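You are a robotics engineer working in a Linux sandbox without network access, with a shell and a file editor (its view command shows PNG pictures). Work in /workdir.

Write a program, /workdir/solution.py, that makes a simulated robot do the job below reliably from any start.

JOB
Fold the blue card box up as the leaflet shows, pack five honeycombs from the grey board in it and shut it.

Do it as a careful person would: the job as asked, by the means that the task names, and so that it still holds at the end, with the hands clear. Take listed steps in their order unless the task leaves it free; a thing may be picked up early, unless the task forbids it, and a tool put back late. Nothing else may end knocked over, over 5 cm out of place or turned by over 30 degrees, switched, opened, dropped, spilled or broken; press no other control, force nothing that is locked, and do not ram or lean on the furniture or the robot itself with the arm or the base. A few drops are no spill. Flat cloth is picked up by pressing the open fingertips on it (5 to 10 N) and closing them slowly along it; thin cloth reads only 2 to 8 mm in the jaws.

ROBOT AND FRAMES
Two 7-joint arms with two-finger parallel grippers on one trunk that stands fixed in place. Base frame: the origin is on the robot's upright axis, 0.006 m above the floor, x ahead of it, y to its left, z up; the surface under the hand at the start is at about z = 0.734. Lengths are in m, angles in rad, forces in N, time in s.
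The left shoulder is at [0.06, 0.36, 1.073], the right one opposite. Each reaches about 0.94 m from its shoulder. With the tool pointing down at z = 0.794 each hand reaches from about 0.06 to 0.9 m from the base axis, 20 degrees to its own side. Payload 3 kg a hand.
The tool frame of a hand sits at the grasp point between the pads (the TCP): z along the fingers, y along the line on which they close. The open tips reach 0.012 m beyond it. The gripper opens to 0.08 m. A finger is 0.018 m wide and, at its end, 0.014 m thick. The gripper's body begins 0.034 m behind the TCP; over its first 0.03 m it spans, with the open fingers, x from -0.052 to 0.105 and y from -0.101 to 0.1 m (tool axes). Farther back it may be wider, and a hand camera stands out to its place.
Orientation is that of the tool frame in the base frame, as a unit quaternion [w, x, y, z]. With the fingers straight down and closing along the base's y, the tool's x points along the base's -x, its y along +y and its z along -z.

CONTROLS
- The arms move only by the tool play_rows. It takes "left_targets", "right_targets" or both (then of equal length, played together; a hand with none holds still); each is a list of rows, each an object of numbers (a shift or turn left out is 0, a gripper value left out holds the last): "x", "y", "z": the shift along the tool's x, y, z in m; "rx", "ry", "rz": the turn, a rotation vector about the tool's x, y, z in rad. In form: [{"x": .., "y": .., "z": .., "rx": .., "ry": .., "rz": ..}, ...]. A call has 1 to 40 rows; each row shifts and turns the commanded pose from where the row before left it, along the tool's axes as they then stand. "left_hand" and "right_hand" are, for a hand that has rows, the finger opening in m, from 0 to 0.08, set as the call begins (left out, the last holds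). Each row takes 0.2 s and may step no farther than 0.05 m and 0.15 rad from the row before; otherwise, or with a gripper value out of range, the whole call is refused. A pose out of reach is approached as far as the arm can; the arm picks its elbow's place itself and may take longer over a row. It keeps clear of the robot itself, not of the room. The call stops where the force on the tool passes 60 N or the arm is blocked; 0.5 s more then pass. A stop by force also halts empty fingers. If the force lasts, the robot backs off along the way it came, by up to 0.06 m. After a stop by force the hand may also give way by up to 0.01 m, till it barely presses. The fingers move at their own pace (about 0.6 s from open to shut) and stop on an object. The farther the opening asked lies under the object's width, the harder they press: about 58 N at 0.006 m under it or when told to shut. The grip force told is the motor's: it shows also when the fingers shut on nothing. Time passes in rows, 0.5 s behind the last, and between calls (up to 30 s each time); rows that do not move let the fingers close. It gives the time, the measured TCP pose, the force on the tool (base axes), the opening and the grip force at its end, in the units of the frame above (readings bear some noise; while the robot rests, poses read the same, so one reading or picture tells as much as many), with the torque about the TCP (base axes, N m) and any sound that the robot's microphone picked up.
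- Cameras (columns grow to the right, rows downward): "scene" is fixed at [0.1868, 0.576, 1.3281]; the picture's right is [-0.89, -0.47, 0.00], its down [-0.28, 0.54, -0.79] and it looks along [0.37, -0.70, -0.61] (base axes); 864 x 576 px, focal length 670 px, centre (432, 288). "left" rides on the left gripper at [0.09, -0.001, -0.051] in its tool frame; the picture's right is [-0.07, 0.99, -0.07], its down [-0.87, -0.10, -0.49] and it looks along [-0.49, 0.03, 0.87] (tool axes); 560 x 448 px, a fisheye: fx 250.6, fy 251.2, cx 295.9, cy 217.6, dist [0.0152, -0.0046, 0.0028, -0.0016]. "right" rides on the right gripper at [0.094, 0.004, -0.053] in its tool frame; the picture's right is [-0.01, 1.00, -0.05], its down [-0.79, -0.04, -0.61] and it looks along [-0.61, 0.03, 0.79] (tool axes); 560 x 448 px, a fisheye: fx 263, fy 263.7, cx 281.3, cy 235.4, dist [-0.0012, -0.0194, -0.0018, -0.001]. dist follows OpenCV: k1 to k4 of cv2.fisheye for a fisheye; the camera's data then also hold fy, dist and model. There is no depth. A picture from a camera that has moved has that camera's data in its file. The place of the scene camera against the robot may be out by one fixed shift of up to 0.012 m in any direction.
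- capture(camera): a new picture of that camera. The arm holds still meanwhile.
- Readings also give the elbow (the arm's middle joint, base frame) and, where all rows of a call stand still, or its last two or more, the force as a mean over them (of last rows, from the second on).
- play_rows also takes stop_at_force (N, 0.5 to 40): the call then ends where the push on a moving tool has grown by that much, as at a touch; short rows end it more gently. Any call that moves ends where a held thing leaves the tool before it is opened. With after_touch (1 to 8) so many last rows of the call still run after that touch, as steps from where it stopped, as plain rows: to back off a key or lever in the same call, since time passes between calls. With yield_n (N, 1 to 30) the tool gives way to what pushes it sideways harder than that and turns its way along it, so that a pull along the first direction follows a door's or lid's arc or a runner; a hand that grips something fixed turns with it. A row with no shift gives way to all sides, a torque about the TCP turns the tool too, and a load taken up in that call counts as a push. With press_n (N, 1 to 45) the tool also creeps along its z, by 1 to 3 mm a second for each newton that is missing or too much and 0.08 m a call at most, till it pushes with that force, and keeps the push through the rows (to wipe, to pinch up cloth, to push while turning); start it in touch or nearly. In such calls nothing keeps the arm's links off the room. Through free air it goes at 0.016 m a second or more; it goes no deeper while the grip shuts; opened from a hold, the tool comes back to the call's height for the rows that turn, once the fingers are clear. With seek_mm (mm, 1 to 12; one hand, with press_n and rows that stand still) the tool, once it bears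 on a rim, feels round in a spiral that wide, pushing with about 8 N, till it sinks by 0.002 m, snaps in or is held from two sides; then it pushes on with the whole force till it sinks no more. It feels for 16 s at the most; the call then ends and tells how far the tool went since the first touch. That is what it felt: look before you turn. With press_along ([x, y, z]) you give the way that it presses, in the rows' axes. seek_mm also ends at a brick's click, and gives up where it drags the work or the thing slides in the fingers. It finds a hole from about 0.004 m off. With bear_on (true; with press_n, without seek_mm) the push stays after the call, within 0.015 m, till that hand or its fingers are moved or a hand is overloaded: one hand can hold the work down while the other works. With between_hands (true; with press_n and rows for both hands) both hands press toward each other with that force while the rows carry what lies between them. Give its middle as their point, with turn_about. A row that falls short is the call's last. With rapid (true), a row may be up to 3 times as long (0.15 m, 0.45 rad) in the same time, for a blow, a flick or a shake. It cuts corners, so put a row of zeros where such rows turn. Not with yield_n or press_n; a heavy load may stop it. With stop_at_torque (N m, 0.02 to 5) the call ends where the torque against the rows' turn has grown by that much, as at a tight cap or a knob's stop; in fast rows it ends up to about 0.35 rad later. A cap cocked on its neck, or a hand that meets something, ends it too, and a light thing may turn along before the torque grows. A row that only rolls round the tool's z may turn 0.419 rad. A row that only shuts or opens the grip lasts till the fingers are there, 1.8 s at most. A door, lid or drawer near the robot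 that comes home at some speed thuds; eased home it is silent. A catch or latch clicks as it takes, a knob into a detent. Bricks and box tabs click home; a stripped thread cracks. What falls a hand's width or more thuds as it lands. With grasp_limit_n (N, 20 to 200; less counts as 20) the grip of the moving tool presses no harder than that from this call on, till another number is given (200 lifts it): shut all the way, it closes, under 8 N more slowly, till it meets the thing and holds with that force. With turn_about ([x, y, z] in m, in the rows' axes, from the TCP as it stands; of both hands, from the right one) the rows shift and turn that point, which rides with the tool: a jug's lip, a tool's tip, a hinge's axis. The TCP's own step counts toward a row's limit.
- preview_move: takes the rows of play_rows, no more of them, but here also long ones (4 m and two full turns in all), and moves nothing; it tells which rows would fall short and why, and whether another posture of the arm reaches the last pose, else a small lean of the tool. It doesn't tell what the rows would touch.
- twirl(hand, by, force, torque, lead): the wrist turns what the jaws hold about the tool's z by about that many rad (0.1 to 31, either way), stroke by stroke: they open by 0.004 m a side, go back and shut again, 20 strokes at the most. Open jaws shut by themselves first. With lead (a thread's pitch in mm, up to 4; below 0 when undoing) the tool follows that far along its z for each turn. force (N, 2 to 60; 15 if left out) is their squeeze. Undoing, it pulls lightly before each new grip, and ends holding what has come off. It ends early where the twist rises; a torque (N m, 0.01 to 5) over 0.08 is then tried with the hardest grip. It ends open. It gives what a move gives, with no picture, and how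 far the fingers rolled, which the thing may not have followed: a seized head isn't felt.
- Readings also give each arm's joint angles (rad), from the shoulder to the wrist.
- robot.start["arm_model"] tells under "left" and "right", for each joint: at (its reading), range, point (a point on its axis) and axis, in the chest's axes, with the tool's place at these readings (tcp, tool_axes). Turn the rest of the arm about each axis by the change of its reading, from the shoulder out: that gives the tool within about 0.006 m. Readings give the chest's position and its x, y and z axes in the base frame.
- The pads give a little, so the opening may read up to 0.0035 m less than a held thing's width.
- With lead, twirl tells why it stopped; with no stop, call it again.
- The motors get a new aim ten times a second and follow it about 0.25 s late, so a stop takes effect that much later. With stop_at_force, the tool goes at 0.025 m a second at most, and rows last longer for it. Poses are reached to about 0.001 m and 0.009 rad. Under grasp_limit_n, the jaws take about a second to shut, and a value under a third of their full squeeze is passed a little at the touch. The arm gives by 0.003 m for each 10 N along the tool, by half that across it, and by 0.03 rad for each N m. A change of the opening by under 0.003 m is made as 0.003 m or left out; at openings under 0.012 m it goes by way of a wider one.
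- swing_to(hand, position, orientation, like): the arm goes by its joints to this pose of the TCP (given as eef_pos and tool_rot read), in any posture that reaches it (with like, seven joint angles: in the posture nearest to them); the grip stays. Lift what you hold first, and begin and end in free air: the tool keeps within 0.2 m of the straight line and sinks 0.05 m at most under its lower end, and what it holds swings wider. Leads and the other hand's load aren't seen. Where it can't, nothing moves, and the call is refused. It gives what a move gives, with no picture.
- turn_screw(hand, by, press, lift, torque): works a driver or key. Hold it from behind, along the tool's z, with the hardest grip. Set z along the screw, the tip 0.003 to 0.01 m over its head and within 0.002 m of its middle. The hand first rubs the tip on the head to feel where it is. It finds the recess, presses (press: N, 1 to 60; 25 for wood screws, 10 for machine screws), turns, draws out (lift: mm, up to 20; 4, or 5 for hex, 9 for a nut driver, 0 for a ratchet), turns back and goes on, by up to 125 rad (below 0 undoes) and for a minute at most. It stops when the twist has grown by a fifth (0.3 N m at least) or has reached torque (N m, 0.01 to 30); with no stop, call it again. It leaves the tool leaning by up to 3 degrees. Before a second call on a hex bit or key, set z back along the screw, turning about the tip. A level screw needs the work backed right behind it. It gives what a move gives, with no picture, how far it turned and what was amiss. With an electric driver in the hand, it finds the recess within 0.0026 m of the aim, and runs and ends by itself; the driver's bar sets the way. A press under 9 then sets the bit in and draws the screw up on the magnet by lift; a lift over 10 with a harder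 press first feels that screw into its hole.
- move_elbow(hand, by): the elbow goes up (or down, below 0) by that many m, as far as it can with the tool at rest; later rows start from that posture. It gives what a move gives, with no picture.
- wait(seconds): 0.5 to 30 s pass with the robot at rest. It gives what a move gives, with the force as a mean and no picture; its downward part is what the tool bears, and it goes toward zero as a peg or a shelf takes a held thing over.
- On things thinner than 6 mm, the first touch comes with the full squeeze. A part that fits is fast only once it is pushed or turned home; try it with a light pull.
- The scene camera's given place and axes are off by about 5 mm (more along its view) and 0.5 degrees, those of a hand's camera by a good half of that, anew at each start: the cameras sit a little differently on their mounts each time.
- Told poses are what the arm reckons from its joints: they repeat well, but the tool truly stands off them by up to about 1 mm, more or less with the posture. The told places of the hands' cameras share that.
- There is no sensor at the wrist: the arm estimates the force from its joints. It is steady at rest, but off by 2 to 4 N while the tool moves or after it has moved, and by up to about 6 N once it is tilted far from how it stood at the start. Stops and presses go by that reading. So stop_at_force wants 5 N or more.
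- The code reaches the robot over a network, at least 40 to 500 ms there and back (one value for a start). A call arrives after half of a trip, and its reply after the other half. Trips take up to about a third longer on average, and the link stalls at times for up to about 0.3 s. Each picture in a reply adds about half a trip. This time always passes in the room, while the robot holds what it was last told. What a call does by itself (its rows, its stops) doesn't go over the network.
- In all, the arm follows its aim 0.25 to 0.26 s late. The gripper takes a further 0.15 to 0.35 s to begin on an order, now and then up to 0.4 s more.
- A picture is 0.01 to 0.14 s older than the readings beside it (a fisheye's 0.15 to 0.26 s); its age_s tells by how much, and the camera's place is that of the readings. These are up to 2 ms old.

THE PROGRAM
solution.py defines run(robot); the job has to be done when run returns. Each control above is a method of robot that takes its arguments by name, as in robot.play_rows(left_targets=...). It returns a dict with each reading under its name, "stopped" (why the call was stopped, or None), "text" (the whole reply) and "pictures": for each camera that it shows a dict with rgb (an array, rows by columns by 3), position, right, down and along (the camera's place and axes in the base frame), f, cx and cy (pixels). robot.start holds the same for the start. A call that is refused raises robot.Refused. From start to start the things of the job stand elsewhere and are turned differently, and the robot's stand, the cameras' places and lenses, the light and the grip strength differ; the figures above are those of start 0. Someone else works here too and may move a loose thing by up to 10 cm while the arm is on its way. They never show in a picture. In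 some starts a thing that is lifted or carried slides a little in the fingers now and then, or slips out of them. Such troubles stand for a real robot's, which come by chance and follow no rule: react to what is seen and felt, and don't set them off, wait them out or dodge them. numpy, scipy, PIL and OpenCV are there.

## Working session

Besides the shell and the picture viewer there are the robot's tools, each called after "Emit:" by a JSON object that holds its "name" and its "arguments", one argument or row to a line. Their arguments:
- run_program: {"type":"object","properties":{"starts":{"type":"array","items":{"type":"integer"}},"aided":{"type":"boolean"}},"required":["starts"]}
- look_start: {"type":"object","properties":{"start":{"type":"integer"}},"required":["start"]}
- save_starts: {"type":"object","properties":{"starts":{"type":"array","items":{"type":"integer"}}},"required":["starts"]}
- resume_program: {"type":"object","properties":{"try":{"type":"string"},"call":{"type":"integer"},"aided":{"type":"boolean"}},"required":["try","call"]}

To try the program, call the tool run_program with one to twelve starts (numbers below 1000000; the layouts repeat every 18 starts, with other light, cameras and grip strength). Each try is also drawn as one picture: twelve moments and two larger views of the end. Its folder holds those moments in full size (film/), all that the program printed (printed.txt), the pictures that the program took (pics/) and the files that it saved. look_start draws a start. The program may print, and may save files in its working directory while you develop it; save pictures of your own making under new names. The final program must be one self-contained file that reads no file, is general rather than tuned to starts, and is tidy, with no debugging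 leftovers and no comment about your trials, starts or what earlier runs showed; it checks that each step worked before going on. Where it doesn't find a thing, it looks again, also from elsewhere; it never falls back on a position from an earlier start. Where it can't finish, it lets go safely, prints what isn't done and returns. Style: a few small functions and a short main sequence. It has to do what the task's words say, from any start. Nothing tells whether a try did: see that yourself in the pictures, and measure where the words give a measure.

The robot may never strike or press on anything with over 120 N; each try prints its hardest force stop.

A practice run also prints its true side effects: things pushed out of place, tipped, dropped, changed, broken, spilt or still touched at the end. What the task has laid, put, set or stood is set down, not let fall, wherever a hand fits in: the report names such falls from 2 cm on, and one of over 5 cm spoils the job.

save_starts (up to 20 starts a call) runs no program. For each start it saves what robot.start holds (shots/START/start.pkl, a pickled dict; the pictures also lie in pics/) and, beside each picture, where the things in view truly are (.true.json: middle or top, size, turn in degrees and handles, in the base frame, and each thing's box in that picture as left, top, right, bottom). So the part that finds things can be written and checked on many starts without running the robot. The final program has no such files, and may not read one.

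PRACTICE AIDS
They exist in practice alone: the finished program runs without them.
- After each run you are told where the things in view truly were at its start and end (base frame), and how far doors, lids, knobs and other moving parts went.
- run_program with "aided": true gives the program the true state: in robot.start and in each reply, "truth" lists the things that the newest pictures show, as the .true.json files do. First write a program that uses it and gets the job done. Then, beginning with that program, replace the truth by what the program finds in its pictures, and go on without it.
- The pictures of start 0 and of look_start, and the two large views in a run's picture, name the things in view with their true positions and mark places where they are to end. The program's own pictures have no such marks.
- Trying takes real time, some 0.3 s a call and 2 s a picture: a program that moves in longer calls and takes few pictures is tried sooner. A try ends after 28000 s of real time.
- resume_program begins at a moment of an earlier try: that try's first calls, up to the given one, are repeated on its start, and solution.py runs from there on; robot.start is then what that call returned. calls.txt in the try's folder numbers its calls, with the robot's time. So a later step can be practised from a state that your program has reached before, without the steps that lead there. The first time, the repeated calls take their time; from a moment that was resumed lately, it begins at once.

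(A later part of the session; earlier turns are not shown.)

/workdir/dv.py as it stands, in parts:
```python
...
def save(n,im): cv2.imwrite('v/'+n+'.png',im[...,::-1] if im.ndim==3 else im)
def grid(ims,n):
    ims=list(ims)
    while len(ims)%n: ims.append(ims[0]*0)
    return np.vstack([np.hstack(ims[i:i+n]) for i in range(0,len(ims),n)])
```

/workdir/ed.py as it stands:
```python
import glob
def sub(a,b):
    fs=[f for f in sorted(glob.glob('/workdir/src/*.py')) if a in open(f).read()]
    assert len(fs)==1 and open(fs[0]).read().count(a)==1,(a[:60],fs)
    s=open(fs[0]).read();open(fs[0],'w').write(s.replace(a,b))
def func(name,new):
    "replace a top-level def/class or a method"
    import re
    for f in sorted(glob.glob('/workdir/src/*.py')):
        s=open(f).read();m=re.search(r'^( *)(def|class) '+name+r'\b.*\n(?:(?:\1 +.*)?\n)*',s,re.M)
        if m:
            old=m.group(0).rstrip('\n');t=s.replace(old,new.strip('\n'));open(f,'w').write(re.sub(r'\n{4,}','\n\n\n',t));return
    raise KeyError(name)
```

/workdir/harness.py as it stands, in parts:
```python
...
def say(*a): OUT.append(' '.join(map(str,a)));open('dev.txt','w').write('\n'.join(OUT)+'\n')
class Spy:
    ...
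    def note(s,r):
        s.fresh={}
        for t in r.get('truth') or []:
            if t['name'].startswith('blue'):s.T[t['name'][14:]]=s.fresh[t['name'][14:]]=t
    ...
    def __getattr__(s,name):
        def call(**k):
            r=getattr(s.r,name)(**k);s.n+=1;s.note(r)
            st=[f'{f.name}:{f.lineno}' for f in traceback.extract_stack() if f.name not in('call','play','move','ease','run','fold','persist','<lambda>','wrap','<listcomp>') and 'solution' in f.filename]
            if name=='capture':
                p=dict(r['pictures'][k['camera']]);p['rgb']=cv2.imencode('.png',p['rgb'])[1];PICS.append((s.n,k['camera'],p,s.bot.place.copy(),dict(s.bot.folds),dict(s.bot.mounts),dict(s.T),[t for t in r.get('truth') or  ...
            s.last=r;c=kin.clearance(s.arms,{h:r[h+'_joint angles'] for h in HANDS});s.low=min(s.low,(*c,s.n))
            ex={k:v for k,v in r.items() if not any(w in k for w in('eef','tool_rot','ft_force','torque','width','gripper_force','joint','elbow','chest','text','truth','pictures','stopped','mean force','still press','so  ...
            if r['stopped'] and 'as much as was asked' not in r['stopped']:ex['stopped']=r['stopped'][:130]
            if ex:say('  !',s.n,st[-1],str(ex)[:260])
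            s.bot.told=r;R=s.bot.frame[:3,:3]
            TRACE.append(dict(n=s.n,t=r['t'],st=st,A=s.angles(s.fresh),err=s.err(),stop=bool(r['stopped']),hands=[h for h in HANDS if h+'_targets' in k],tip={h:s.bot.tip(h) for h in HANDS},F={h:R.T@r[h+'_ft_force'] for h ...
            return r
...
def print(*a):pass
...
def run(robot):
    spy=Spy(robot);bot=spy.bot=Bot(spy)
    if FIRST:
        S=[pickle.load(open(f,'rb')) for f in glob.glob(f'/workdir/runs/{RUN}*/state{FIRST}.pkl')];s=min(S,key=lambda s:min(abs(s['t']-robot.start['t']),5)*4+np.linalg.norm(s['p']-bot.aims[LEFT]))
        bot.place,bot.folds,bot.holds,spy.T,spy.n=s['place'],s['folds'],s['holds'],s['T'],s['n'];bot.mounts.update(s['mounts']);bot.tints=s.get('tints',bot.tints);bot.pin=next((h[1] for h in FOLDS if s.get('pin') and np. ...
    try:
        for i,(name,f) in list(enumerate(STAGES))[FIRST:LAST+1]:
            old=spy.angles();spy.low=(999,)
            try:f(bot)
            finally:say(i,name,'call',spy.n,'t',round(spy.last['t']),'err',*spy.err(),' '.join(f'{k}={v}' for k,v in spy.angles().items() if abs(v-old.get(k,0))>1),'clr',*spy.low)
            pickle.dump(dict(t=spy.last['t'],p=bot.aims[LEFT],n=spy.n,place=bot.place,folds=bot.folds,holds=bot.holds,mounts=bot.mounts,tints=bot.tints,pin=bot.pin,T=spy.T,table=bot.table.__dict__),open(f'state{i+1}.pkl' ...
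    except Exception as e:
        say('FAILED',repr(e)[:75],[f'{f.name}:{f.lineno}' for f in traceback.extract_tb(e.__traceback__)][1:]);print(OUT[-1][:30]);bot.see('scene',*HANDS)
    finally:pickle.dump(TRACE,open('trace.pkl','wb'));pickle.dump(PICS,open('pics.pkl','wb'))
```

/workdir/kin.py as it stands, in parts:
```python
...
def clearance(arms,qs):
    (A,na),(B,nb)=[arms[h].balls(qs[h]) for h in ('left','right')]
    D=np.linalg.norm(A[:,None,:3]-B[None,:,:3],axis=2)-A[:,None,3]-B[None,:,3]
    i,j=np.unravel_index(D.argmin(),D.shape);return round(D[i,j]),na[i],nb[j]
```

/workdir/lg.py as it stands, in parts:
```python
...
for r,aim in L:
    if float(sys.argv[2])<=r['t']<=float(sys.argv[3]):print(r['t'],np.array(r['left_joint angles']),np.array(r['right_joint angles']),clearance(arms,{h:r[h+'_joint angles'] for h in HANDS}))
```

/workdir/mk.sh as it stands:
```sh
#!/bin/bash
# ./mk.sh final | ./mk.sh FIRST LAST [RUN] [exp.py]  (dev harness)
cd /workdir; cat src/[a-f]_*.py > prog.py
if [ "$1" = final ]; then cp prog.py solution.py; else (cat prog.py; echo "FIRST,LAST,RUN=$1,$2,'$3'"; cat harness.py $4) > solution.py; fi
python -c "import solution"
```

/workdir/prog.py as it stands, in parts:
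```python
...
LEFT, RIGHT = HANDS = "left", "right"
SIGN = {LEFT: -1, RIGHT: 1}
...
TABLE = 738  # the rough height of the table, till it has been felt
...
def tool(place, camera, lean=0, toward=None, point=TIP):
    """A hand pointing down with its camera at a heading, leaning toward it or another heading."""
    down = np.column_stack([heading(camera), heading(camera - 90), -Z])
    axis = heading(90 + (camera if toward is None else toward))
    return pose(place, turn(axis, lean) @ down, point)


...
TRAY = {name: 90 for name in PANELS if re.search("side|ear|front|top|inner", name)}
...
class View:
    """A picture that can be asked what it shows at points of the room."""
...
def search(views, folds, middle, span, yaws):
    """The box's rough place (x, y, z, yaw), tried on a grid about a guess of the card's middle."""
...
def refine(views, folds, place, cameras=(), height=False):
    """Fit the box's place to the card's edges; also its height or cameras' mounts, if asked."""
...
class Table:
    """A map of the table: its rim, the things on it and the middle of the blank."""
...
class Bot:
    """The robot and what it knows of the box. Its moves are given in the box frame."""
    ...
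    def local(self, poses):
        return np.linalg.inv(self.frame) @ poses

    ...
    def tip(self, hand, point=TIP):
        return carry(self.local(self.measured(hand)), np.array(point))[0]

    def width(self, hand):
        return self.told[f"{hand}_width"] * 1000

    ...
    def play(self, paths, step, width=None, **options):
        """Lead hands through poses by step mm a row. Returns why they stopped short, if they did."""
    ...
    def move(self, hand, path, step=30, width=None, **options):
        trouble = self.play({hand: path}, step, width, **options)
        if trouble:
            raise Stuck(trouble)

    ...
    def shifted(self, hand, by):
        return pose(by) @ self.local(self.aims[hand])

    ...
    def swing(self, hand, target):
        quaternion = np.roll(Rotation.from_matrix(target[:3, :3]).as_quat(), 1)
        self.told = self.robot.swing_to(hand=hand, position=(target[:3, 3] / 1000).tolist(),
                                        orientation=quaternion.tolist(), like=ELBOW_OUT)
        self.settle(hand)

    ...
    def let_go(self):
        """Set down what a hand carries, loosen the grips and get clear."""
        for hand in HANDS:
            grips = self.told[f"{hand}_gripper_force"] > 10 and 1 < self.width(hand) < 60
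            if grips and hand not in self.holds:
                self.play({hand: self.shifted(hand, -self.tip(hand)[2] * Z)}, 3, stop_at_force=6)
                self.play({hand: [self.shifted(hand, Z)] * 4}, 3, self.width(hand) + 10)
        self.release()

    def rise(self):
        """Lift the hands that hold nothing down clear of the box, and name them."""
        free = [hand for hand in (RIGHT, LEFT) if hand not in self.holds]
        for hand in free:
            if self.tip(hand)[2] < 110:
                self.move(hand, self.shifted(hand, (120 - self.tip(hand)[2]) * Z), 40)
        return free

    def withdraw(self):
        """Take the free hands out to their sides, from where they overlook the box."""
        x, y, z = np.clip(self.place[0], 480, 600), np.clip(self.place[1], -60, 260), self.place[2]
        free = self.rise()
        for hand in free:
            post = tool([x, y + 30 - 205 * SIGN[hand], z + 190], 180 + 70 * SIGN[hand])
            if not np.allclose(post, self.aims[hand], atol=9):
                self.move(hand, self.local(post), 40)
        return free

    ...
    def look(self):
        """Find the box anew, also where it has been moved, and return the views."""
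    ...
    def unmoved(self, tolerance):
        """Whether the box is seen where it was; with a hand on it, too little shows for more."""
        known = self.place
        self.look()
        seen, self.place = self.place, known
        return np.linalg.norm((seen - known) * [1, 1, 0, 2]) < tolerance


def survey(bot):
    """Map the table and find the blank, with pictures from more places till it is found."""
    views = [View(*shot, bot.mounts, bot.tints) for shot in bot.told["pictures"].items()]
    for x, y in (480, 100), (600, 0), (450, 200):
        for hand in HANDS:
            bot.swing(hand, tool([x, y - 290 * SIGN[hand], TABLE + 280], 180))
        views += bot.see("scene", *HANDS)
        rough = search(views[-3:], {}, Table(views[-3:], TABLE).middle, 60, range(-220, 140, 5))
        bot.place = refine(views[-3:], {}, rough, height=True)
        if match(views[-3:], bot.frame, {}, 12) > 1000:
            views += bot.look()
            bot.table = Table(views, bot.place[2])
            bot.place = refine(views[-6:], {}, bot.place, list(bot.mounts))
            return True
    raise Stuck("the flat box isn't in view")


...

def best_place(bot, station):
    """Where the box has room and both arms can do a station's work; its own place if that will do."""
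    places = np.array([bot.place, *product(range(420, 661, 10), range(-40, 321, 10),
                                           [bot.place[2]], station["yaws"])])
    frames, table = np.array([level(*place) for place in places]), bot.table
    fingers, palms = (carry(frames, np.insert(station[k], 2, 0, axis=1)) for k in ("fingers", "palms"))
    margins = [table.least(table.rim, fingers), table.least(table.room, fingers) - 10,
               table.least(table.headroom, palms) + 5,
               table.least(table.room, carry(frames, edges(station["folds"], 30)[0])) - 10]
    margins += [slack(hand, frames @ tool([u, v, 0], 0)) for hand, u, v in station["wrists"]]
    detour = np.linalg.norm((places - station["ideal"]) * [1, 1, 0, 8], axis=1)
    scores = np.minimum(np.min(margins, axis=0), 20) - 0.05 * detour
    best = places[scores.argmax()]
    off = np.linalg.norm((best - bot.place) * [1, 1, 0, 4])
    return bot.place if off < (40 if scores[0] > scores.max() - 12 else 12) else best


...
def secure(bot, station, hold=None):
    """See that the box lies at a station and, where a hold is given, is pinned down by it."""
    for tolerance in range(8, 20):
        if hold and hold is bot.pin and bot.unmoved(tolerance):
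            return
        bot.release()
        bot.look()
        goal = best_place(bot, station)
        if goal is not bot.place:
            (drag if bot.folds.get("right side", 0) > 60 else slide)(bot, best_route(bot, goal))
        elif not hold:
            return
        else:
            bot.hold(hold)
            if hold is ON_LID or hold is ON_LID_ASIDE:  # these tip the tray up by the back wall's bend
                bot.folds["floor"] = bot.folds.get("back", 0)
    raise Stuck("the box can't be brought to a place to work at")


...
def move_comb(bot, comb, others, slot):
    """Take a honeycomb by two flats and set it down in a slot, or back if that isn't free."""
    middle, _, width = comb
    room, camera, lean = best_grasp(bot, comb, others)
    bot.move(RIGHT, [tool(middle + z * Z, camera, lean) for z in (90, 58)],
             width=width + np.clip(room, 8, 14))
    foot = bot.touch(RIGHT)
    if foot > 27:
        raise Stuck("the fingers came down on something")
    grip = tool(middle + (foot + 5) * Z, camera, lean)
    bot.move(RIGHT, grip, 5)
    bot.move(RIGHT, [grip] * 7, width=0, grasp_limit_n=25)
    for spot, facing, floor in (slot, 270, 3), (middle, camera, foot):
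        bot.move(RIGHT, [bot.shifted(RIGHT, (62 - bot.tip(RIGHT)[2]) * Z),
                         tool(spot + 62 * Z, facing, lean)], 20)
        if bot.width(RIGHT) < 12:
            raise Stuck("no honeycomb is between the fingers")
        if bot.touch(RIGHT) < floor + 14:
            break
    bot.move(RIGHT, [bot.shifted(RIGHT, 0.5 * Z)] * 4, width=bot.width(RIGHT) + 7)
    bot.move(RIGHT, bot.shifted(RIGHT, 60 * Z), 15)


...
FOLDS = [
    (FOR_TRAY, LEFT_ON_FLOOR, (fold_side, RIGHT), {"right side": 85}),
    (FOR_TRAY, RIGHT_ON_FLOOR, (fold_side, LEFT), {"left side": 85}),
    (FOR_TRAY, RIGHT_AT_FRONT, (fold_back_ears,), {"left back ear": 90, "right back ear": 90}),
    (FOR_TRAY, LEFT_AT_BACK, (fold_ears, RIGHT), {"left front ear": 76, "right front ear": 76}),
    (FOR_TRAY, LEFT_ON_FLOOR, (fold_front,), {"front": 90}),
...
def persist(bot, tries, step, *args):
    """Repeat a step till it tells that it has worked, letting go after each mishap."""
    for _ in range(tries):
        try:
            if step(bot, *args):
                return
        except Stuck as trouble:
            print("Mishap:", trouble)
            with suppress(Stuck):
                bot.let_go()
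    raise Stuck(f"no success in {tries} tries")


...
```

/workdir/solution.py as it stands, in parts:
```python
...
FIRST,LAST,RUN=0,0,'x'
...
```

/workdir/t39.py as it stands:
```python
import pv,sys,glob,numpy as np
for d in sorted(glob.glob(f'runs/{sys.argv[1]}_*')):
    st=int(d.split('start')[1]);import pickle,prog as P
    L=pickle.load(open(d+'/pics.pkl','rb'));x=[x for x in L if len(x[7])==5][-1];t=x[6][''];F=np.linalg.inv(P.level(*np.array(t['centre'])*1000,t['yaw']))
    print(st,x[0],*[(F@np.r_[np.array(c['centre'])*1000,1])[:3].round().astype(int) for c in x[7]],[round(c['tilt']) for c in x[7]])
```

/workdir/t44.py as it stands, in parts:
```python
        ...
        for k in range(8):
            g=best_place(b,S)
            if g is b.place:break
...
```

Emit:
{"name": "resume_program", "arguments": {
  "try": "065_start117",
  "call": 406,
  "aided": true
}}

```text
start 117: the program ran to its end; ended at 984 s after 15 calls; force stops 1, the hardest at 60 N; side effects: the hand isn't clear of hex cake; picture: runs/066_start117/film.png
truly, at the start (base frame, m): blue card box middle [0.51, 0.278, 0.743], turned -75.0 degrees; honeycomb middle [0.582, -0.042, 0.767], turned 155.0 degrees; blue card box inside top [0.511, 0.278, 0.745], turned -75.0 degrees; honeycomb middle [0.444, -0.069, 0.767], turned 62.0 degrees; honeycomb middle [0.485, -0.12, 0.767], turned -80.0 degrees; honeycomb middle [0.511, -0.043, 0.767], turned 165.0 degrees; honeycomb middle [0.561, 0.006, 0.767], turned 97.0 degrees; blue card box front wall middle [0.414, 0.251, 0.743], turned to -0.0 degrees (shut 90.0, open 0.0); blue card box left side middle [0.482, 0.378, 0.743], turned to 0.0 degrees (shut 90.0, open 0.0); blue card box wall top middle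 [0.389, 0.244, 0.743], turned to -0.0 degrees (shut 90.0, open 0.0); blue card box left front ear middle [0.384, 0.351, 0.743], turned to -0.0 degrees (shut 90.0, open 0.0); blue card box inner wall middle [0.365, 0.237, 0.743], turned to 0.0 degrees (shut 90.0, open 0.0); blue card box back wall middle [0.605, 0.304, 0.743], turned to -0.0 degrees (shut 90.0, open 0.0); blue card box right side middle [0.538, 0.177, 0.743], turned to 0.0 degrees (shut 90.0, open 0.0); blue card box right front ear middle [0.439, 0.15, 0.743], turned to -0.0 degrees (shut 90.0, open 0.0); blue card box left back ear middle [0.577, 0.404, 0.743], turned to 0.0 degrees (shut 90.0, open 0.0)
truly, at the end (base frame, m): blue card box middle [0.44, 0.165, 0.743], turned -24.0 degrees; honeycomb middle [0.441, 0.171, 0.753], turned 157.0 degrees; blue card box inside top [0.441, 0.167, 0.745], turned -24.0 degrees; honeycomb middle [0.432, 0.213, 0.753], turned 36.0 degrees; honeycomb middle [0.486, -0.119, 0.767], turned -80.0 degrees; honeycomb middle [0.583, -0.041, 0.767], turned 155.0 degrees; honeycomb middle [0.562, 0.007, 0.767], turned 97.0 degrees; blue card box left back ear middle [0.419, 0.255, 0.766], turned to 88.6 degrees (shut 90.0, open 0.0); blue card box back wall middle [0.478, 0.252, 0.757], turned to 36.6 degrees (shut 90.0, open 0.0); blue card box left side middle [0.365, 0.198, 0.766], turned to 89.8 degrees (shut 90.0, open 0.0); blue card box lid flap middle [0.532, 0.373, 0.873], turned to 55.1 degrees (shut 90.0, open 0.0); blue card box right back ear middle [0.521, 0.21, 0.766], turned to 88.9 degrees (shut 90.0, open 0.0); blue card box inner wall middle [0.412, 0.101, 0.766], turned to 88.7 degrees (shut 90.0, open 0.0); blue card box wall top middle [0.41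, 0.098, 0.788], turned to 90.4 degrees (shut 90.0, open 0.0); blue card box right side middle [0.515, 0.132, 0.766], turned to 89.8 degrees (shut 90.0, open 0.0); blue card box left front ear middle [0.362, 0.12, 0.766], turned to 89.6 degrees (shut 90.0, open 0.0)
truly, parts that move: blue card box front wall turns from 90 (shut) to 0 (open) degrees: -0 at the start, -0 to 95.2 on the way, 89.4 at the end; blue card box left side turns from 90 (shut) to 0 (open) degrees: 0 at the start, 0 to 149.5 on the way, 89.8 at the end; blue card box wall top turns from 90 (shut) to 0 (open) degrees: -0 at the start, -0 to 98.6 on the way, 90.4 at the end; blue card box left front ear turns from 90 (shut) to 0 (open) degrees: -0 at the start, -40.3 to 136.4 on the way, 89.6 at the end; blue card box inner wall turns from 90 (shut) to 0 (open) degrees: 0 at the start, 0 to 110 on the way, 88.7 at the end; blue card box back wall turns from 90 (shut) to 0 (open) degrees: -0 at the start, -0.1 to 37.5 on the way, 36.6 at the end; blue card box right side turns from 90 (shut) to 0 (open) degrees: 0 at the start, 0 to 146.5 on the way, 89.8 at the end; blue card box right front ear turns from 90 (shut) to 0 (open) degrees: -0 at the start, -27.9 to 135.5 on the way, 89.6 at the end
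```

```bash
cd /workdir && cat runs/066*/dev.txt; python - <<'E'
import glob,cv2,pv
from dv import *
save('a',grid([pv.rs(cv2.imread(f)[230:448,170:460,::-1],320,240) for f in sorted(glob.glob('runs/066*/pics/*_right.png'))[-8:]],4))
E
```

```text
start w 34.7 gf 22.5 tip [-26.3  39.4   7.7] F [0.5, 1.9, 1.0] comb [-0.3  0.1  8.2] 35.0 1 [0.035, 0.04, 0.017] axes [-0.0, 0.0, -1.0]
open w 41.7 gf 0.0 tip [-26.3  39.3   7.7] F [0.3, 1.8, 1.2] comb [ 0.3 -3.4  8.2] 36.0 2 [0.035, 0.04, 0.017] axes [-0.0, 0.0, -1.0]
up w 41.7 gf 0.2 tip [-26.7  39.3  32.9] F [0.2, 0.2, -1.2] comb [ 0.6 -2.9  8.4] 36.0 1 [0.035, 0.04, 0.017] axes [-0.0, 0.0, -1.0]
touch w 41.7 gf 0.1 tip [-26.   39.7   7.6] F [0.2, 0.6, -1.4] comb [ 0.1 -1.8  8.1] 36.0 0 [0.035, 0.04, 0.017] axes [-0.0, 0.0, -1.0]
wider w 54.6 gf 0.1 tip [-27.2  39.5   7.8] F [1.1, 0.0, -1.3] comb [-0.2 -0.8  8.3] 36.0 0 [0.035, 0.04, 0.017] axes [-0.0, 0.0, -1.0]
up w 54.6 gf 0.1 tip [-27.3  39.7  32.9] F [1.2, 0.6, -0.6] comb [ 0.1 -0.9 33.4] 36.0 0 [0.035, 0.04, 0.017] axes [-0.0, 0.0, -1.0]
touch15 w 54.6 gf 0.0 tip [-26.8  40.    2.9] F [0.8, 0.2, 1.1] comb [ 0.3 -0.3  3.4] 36.0 0 [0.035, 0.04, 0.017] axes [0.0, 0.0, -1.0]
up w 54.6 gf 0.1 tip [-26.8  39.5  32.3] F [0.3, 0.3, -2.2] comb [-0.1 -0.4 32.8] 36.0 0 [0.035, 0.04, 0.017] axes [-0.0, 0.0, -1.0]
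```

View /workdir/v/a.png

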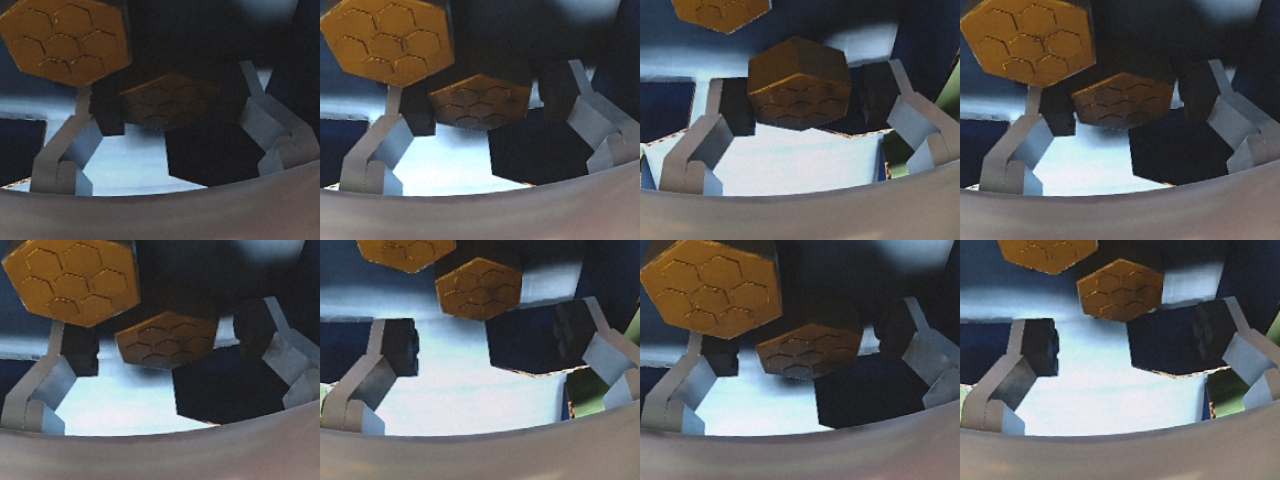

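```bash
cd /workdir; python - <<'E'
from ed import *
sub('''    bot.move(RIGHT, [bot.shifted(RIGHT, 0.5 * Z)] * 4, width=bot.width(RIGHT) + 7)
    bot.move(RIGHT, bot.shifted(RIGHT, 60 * Z), 15)
''','''    for rise in 14, 50:  # it may cling, so the fingers open further once they clear its neighbours
        bot.move(RIGHT, [bot.shifted(RIGHT, z * Z) for z in [0.5] * 4 + [rise]], 15, bot.width(RIGHT) + 12)
''')
sub("self.width(hand) + 10)","self.width(hand) + 14)")
s=open('harness.py').read()
s=s.replace('''    if FIRST:
''','''    if ':' in RUN:
        import t45
        d='/workdir/runs/'+RUN.replace(':','_start');V=[View(f.split('_')[-1][:-5],t45.pic(f),bot.mounts,bot.tints) for f in sorted(glob.glob(d+'/pics/*.json'))[:9]]
        pl=refine(V[3:6],{},search(V[3:6],{},Table(V[3:6],TABLE).middle,60,range(-220,140,5)),height=True)
        for c in 'scene','left','right':spy.note(robot.capture(camera=c))
        t=spy.T[''];bot.place=np.r_[np.array(t['centre'])*1000-1.5*Z,t['yaw']];pl[2]=bot.place[2];bot.table=Table(V,pl[2]);refine(V[3:],{},pl,list(bot.mounts))
        for i,f in enumerate(FOLDS[:FIRST-3]):bot.folds.update(f[3],**(TRAY if i==4 else {}))
    elif FIRST:
''');open('harness.py','w').write(s)
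E
./mk.sh 14 14 065:123; sed -n '305,342p' runs/065_start123/calls.txt | awk '{printf "%s:%s:%s ",$1,$2,substr($4,1,1)}'
```

```text
305:701.3:p 306:703.2:p 307:703.3:c 308:705.3:p 309:705.5:c 310:705.9:c 311:707.2:c 312:707.5:c 313:711.4:p 314:713.5:p 315:722.0:p 316:729.6:w 317:734.7:p 318:735.8:p 319:736.0:c 320:738.0:p 321:738.1:c 322:738.5:c 323:741.0:p 324:742.5:p 325:745.0:p 326:745.1:c 327:745.5:c 328:745.8:c 329:749.8:p 330:754.5:p 331:756.2:p 332:756.4:c 333:756.6:c 334:760.2:p 335:762.9:p 336:763.7:p 337:766.0:p 338:774.7:p 339:776.0:p 340:782.7:w 341:785.6:p 342:788.1:p 
```

```bash
cd /workdir && sed -n '342,413p' runs/065_start123/calls.txt | awk '{printf "%s:%s:%s ",$1,$2,substr($4,1,1)}'; python - <<'E'
import glob,cv2,pv
from dv import *
fs=[f'runs/065_start123/pics/{n}.png' for n in ('388_right','390_right','392_right','403_scene','407_right','409_right','411_right')]+sorted(glob.glob('runs/065_start123/film/*'))[-1:]
save('a',grid([pv.rs(cv2.imread(f)[...,::-1],320,240) for f in fs],4))
E
```

```text
342:788.1:p 343:790.5:p 344:790.8:c 345:792.8:p 346:792.9:c 347:793.2:c 348:796.2:p 349:797.5:p 350:799.2:p 351:799.4:c 352:799.7:c 353:800.0:c 354:803.8:p 355:803.9:c 356:807.0:p 357:807.1:c 358:809.9:p 359:810.1:c 360:814.4:p 361:818.1:p 362:819.2:p 363:822.3:p 364:825.9:p 365:830.9:p 366:832.8:p 367:834.5:p 368:835.7:p 369:837.3:p 370:837.5:c 371:837.9:c 372:838.1:c 373:842.0:p 374:842.2:c 375:846.5:p 376:846.6:c 377:849.9:p 378:850.1:c 379:855.7:p 380:859.5:p 381:860.6:p 382:863.7:p 383:868.2:p 384:872.9:p 385:874.8:p 386:876.3:p 387:877.5:p 388:878.4:p 389:879.3:p 390:880.2:p 391:881.1:p 392:882.0:p 393:882.9:p 394:883.7:p 395:884.6:p 396:885.5:p 397:886.4:p 398:887.3:p 399:888.1:p 400:889.0:p 401:889.9:p 402:890.8:p 403:891.7:p 404:892.5:p 405:893.4:p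 406:894.3:p 407:895.2:p 408:896.1:p 409:897.0:p 410:897.8:p 411:898.7:p 412:899.6:p 413:900.5:p 
```

View /workdir/v/a.png

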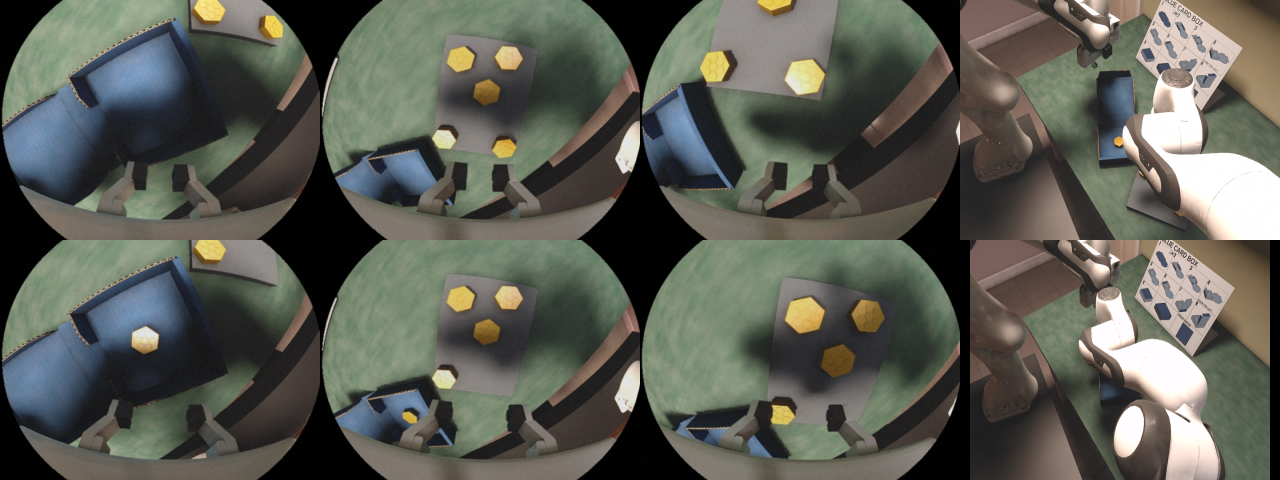

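```bash
cd /workdir && cat > exp67.py <<'E'
def run(robot):
    spy=Spy(robot);bot=spy.bot=Bot(spy);bot.place=np.array([435,172,740.5,-25.])
    def rep(tag):say(tag,bot.tip(RIGHT),bot.told['right_joint angles'],bot.told['right_elbow'],kin.clearance(spy.arms,{h:bot.told[h+'_joint angles'] for h in HANDS}))
    say(spy.arms['right'].lim.tolist(),bot.told['left_joint angles'],bot.told['left_eef_pos']);rep('start')
    say(robot.preview_move(right_targets=[{'z':-.03}]*5)['text'][:600])
    say(bot.play({RIGHT:bot.shifted(RIGHT,60*Z)},15));rep('up')
    say(bot.play({RIGHT:bot.shifted(RIGHT,52*Z)},40));rep('up');say({k:v for k,v in bot.told.items() if 'reach' in k})
    for by in -.05,.1:
        bot.told=robot.move_elbow(hand='right',by=by);rep('elbow');say(robot.preview_move(right_targets=[{'z':-.03}]*3)['text'][:300])
E
./mk.sh 0 0 x exp67.py
```

```text
(no output)
```

Emit:
{"name": "resume_program", "arguments": {
  "try": "065_start123",
  "call": 385
}}

```text
start 123: the program crashed; ended at 878 s after 3 calls; force stops 0; side effects: none; picture: runs/067_start123/film.png
truly, at the start (base frame, m): blue card box middle [0.441, 0.294, 0.742], turned -21.0 degrees; honeycomb middle [0.539, -0.089, 0.768], turned 153.0 degrees; blue card box inside top [0.441, 0.295, 0.743], turned -21.0 degrees; honeycomb middle [0.475, -0.083, 0.768], turned 99.0 degrees; honeycomb middle [0.459, 0.022, 0.768], turned 76.0 degrees; honeycomb middle [0.495, -0.143, 0.768], turned -42.0 degrees; honeycomb middle [0.379, -0.042, 0.768], turned 148.0 degrees; blue card box right side middle [0.538, 0.256, 0.742], turned to 0.0 degrees (shut 90.0, open 0.0); blue card box back wall middle [0.476, 0.386, 0.742], turned to -0.0 degrees (shut 90.0, open 0.0);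 blue card box right back ear middle [0.573, 0.348, 0.742], turned to 0.0 degrees (shut 90.0, open 0.0); blue card box front wall middle [0.405, 0.201, 0.742], turned to -0.0 degrees (shut 90.0, open 0.0); blue card box left side middle [0.343, 0.331, 0.742], turned to 0.0 degrees (shut 90.0, open 0.0); blue card box right front ear middle [0.501, 0.161, 0.742], turned to -0.0 degrees (shut 90.0, open 0.0); blue card box wall top middle [0.395, 0.177, 0.742], turned to -0.0 degrees (shut 90.0, open 0.0); blue card box left back ear middle [0.379, 0.423, 0.742], turned to 0.0 degrees (shut 90.0, open 0.0); blue card box lid middle [0.51, 0.474, 0.742], turned to 0.0 degrees (shut 90.0, open 0.0)
truly, at the end (base frame, m): blue card box middle [0.435, 0.172, 0.742], turned -25.0 degrees; honeycomb middle [0.437, 0.177, 0.752], turned 155.0 degrees; blue card box inside top [0.436, 0.174, 0.743], turned -25.0 degrees; honeycomb middle [0.425, 0.221, 0.752], turned -145.0 degrees; honeycomb middle [0.459, 0.022, 0.768], turned 76.0 degrees; honeycomb middle [0.495, -0.143, 0.768], turned -42.0 degrees; honeycomb middle [0.475, -0.083, 0.768], turned 99.0 degrees; blue card box lid flap middle [0.529, 0.378, 0.873], turned to 55.3 degrees (shut 90.0, open 0.0); blue card box left back ear middle [0.415, 0.263, 0.764], turned to 88.6 degrees (shut 90.0, open 0.0); blue card box left side middle [0.361, 0.206, 0.764], turned to 89.0 degrees (shut 90.0, open 0.0); blue card box back wall middle [0.475, 0.258, 0.755], turned to 37.1 degrees (shut 90.0, open 0.0); blue card box right back ear middle [0.517, 0.216, 0.764], turned to 88.4 degrees (shut 90.0, open 0.0); blue card box left lid wing middle [0.434, 0.351, 0.827], turned to 94.6 degrees (shut 90.0, open 0.0); blue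 card box wall top middle [0.405, 0.105, 0.787], turned to 87.9 degrees (shut 90.0, open 0.0); blue card box lid middle [0.506, 0.327, 0.812], turned to 0.1 degrees (shut 90.0, open 0.0); blue card box inner wall middle [0.406, 0.109, 0.765], turned to 91.2 degrees (shut 90.0, open 0.0)
truly, parts that move: blue card box right side turns from 90 (shut) to 0 (open) degrees: 0 at the start, 0 to 146.4 on the way, 89.7 at the end; blue card box back wall turns from 90 (shut) to 0 (open) degrees: -0 at the start, -0.1 to 37.3 on the way, 37.1 at the end; blue card box right back ear turns from 90 (shut) to 0 (open) degrees: 0 at the start, -27.9 to 150.4 on the way, 88.4 at the end; blue card box front wall turns from 90 (shut) to 0 (open) degrees: -0 at the start, -0 to 97.9 on the way, 89.4 at the end; blue card box left side turns from 90 (shut) to 0 (open) degrees: 0 at the start, 0 to 144.7 on the way, 89 at the end; blue card box right front ear turns from 90 (shut) to 0 (open) degrees: -0 at the start, -27.9 to 132.6 on the way, 89.6 at the end; blue card box wall top turns from 90 (shut) to 0 (open) degrees: -0 at the start, -0 to 99.1 on the way, 87.9 at the end; blue card box left back ear turns from 90 (shut) to 0 (open) degrees: 0 at the start, -24.1 to 150.8 on the way, 88.6 at the end
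Traceback (most recent call last):
  File "solution.py", line 1065, in run
    say(bot.play({RIGHT:bot.shifted(RIGHT,52*Z)},40));rep('up');say({k:v for k,v in bot.told.items() if 'reach' in k})
        ~~~~~~~~^^^^^^^^^^^^^^^^^^^^^^^^^^^^^^^^^^^^
  File "solution.py", line 351, in play
    self.told = self.robot.play_rows(**orders, **options)
                ~~~~~~~~~~~~~~~~~~~~^^^^^^^^^^^^^^^^^^^^^
  File "solution.py", line 1012, in call
    if ex:say('  !',s.n,st[-1],str(ex)[:260])
                        ~~^^^^
IndexError: list index out of range
```

```bash
cd /workdir && cat runs/067*/dev.txt
```

```text
[[-2.86234, 2.86234], [-1.72788, 1.72788], [-2.86234, 2.86234], [0.10472, 3.03687], [-2.86234, 2.86234], [-0.57596, 3.12414], [-3.64774, 2.07694]] [-0.84, -0.209, 0.749, 2.623, 0.227, 0.686, -1.504] [0.4811, 0.4075, 0.9416]
start [-30.3  40.5   7.9] [0.363, 1.112, 0.808, 1.538, -0.955, 0.925, 0.363] [0.327, -0.1951, 1.1617] (60, 'wrist', 'l7')
right hand would fall short: row 4, 5 (row 4: the arm would meet the other arm; short by 0.028 m and 0.0 rad; no clear posture reaches the last pose from here; it does with the tool turned by [0.105, 0.244, 0.0] rad about the base axes)
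None
up [-30.   40.3  68. ] [0.323, 1.004, 0.864, 1.585, -0.887, 0.984, 0.34] [0.3201, -0.2069, 1.1978] (13, 'wrist', 'l7')
```

```bash
cd /workdir; python - <<'E'
from ed import *
sub('''                self.move(hand, self.shifted(hand, (120 - self.tip(hand)[2]) * Z), 40)
''','''                self.play({hand: self.shifted(hand, (120 - self.tip(hand)[2]) * Z)}, 40)
''')
func('withdraw','''
    def withdraw(self, left=235):
        """Take the free hands out to their sides, from where they overlook the box."""
        x, y, z = np.clip(self.place[0], 480, 600), np.clip(self.place[1], -60, 260), self.place[2]
        free = self.rise()
        for hand in free:
            post = tool([x, y + (left if hand == LEFT else -175), z + 190], 180 + 70 * SIGN[hand])
            if not np.allclose(post, self.aims[hand], atol=9) and self.play({hand: self.local(post)}, 40):
                self.swing(hand, post)
        return free
''')
sub('''    bot.look()
    inside =''','''    bot.look()
    bot.withdraw(left=340)
    inside =''')
sub('''        except Stuck as trouble:
            print("Mishap:", trouble)''','''        except (Stuck, bot.robot.Refused) as trouble:
            print("Mishap:", trouble)''')
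E
sed -i "s/say('  !',s.n,st\[-1\],/say('  !',s.n,*st[-1:],/" harness.py; ./mk.sh 14 15 065:123
```

```text
(no output)
```

Emit:
{"name": "resume_program", "arguments": {
  "try": "065_start123",
  "call": 385,
  "aided": true
}}

```text
start 123: the program ran to its end; ended at 1117 s after 115 calls; force stops 0; side effects: none; picture: runs/068_start123/film.png
truly, at the start (base frame, m): blue card box middle [0.441, 0.294, 0.742], turned -21.0 degrees; honeycomb middle [0.539, -0.089, 0.768], turned 153.0 degrees; blue card box inside top [0.441, 0.295, 0.743], turned -21.0 degrees; honeycomb middle [0.475, -0.083, 0.768], turned 99.0 degrees; honeycomb middle [0.459, 0.022, 0.768], turned 76.0 degrees; honeycomb middle [0.495, -0.143, 0.768], turned -42.0 degrees; honeycomb middle [0.379, -0.042, 0.768], turned 148.0 degrees; blue card box right side middle [0.538, 0.256, 0.742], turned to 0.0 degrees (shut 90.0, open 0.0); blue card box back wall middle [0.476, 0.386, 0.742], turned to -0.0 degrees (shut 90.0, open 0.0); blue card box right back ear middle [0.573, 0.348, 0.742], turned to 0.0 degrees (shut 90.0, open 0.0); blue card box front wall middle [0.405, 0.201, 0.742], turned to -0.0 degrees (shut 90.0, open 0.0); blue card box left side middle [0.343, 0.331, 0.742], turned to 0.0 degrees (shut 90.0, open 0.0); blue card box right front ear middle [0.501, 0.161, 0.742], turned to -0.0 degrees (shut 90.0, open 0.0); blue card box wall top middle [0.395, 0.177, 0.742], turned to -0.0 degrees (shut 90.0, open 0.0); blue card box left back ear middle [0.379, 0.423, 0.742], turned to 0.0 degrees (shut 90.0, open 0.0); blue card box lid middle [0.51, 0.474, 0.742], turned to 0.0 degrees (shut 90.0, open 0.0)
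truly, at the end (base frame, m): blue card box middle [0.451, 0.156, 0.742], turned -25.0 degrees; blue card box wall top middle [0.42, 0.089, 0.787], turned to 87.8 degrees (shut 90.0, open 0.0); grey board middle [0.468, -0.07, 0.75], turned -140.0 degrees; blue card box lid flap middle [0.423, 0.097, 0.769], turned to 87.0 degrees (shut 90.0, open 0.0); blue card box front wall middle [0.418, 0.086, 0.764], turned to 89.3 degrees (shut 90.0, open 0.0); blue card box inner wall middle [0.421, 0.093, 0.765], turned to 91.3 degrees (shut 90.0, open 0.0); blue card box right lid wing middle [0.522, 0.127, 0.77], turned to 93.3 degrees (shut 90.0, open 0.0); blue card box right side middle [0.525, 0.121, 0.764], turned to 89.9 degrees (shut 90.0, open 0.0); blue card box lid middle [0.454, 0.162, 0.787], turned to 92.5 degrees (shut 90.0, open 0.0); blue card box back wall middle [0.485, 0.226, 0.764], turned to 87.2 degrees (shut 90.0, open 0.0); blue card box left lid wing middle [0.385, 0.192, 0.77], turned to 94.6 degrees (shut 90.0, open 0.0); blue card box left side middle [0.377, 0.191, 0.764], turned to 89.2 degrees (shut 90.0, open 0.0); box leaflet middle [0.86, 0.335, 0.873], turned -82.0 degrees
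truly, parts that move: blue card box right side turns from 90 (shut) to 0 (open) degrees: 0 at the start, 0 to 89.9 on the way, 89.9 at the end; blue card box back wall turns from 90 (shut) to 0 (open) degrees: -0 at the start, -0 to 90.5 on the way, 87.2 at the end; blue card box right back ear turns from 90 (shut) to 0 (open) degrees: 0 at the start, 0 to 90.1 on the way, 89.4 at the end; blue card box front wall turns from 90 (shut) to 0 (open) degrees: -0 at the start, -0 to 89.4 on the way, 89.3 at the end; blue card box left side turns from 90 (shut) to 0 (open) degrees: 0 at the start, 0 to 89.2 on the way, 89.2 at the end; blue card box right front ear turns from 90 (shut) to 0 (open) degrees: -0 at the start, -0 to -0 on the way, -0 at the end; blue card box wall top turns from 90 (shut) to 0 (open) degrees: -0 at the start, -0 to 87.9 on the way, 87.8 at the end; blue card box left back ear turns from 90 (shut) to 0 (open) degrees: 0 at the start, 0 to 90.1 on the way, 89.3 at the end
```

```bash
cd /workdir && cat runs/068*/dev.txt | cut -c1-200; python t39.py 068
```

```text
  ! 1 rise:434 {'right hand out of reach, approached as far as the arm can': 'row 3 (row 3: the arm would meet the other arm; short by 0.02 m and 0.0 rad)'}
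  ! 2 rise:434 {'right hand out of reach, approached as far as the arm can': 'row 1 (row 1: the arm would meet the other arm; short by 0.018 m and 0.0 rad)'}
14 pack call 72 t 1026 err [0.4 0.5 0. ] -0.8  clr -8 wrist l7 1
   drag 83 to [450. 160. 740. -25.] err [-0.  0.  0.] 0.0
15 shut call 112 t 1116 err [ 2.2 -2.1  0. ] -0.2 BW=87 FLAP=87 LID=92 clr 24 hand edge 98
123 106 [-1  4 10] [-29  42  10] [29 42 10] [-29 -30  10] [ 29 -31  10] [0, 0, 0, 0, 0]
```

```bash
cd /workdir && python - <<'E'
from ed import *
sub("def best_place(bot, station):","def best_place(bot, station, near=12):")
sub("scores.max() - 12 else 12) else best","scores.max() - 12 else near) else best")
sub('''    for tolerance in range(8, 20):
        if hold and hold is bot.pin and bot.unmoved(tolerance):''','''    for attempt in range(12):
        if hold and hold is bot.pin and bot.unmoved(8 + attempt):''')
sub("goal = best_place(bot, station)","goal = best_place(bot, station, 12 + 2 * attempt)")
sub("def best_place(bot, station, near=12):","def best_place(bot, station, near):")
sub('''            if not np.allclose(post, self.aims[hand], atol=9) and self.play({hand: self.local(post)}, 40):
                self.swing(hand, post)
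''','''            there = np.allclose(post, self.aims[hand], atol=9)
            if not there and self.play({hand: self.local(post)}, 40):
                self.swing(hand, post)
''')
sub('''        bot.move(RIGHT, [bot.shifted(RIGHT, z * Z) for z in [0.5] * 4 + [rise]], 15, bot.width(RIGHT) + 12)
''','''        bot.move(RIGHT, [bot.shifted(RIGHT, z * Z) for z in [0.5] * 4 + [rise]], 15,
                 width=min(bot.width(RIGHT) + 12, 80))
''')
E
sed -i 's/best_place(b,S)/best_place(b,S,12)/' t44.py; ./mk.sh final; rm -rf src_069; cp -r src src_069
```

```text
(no output)
```

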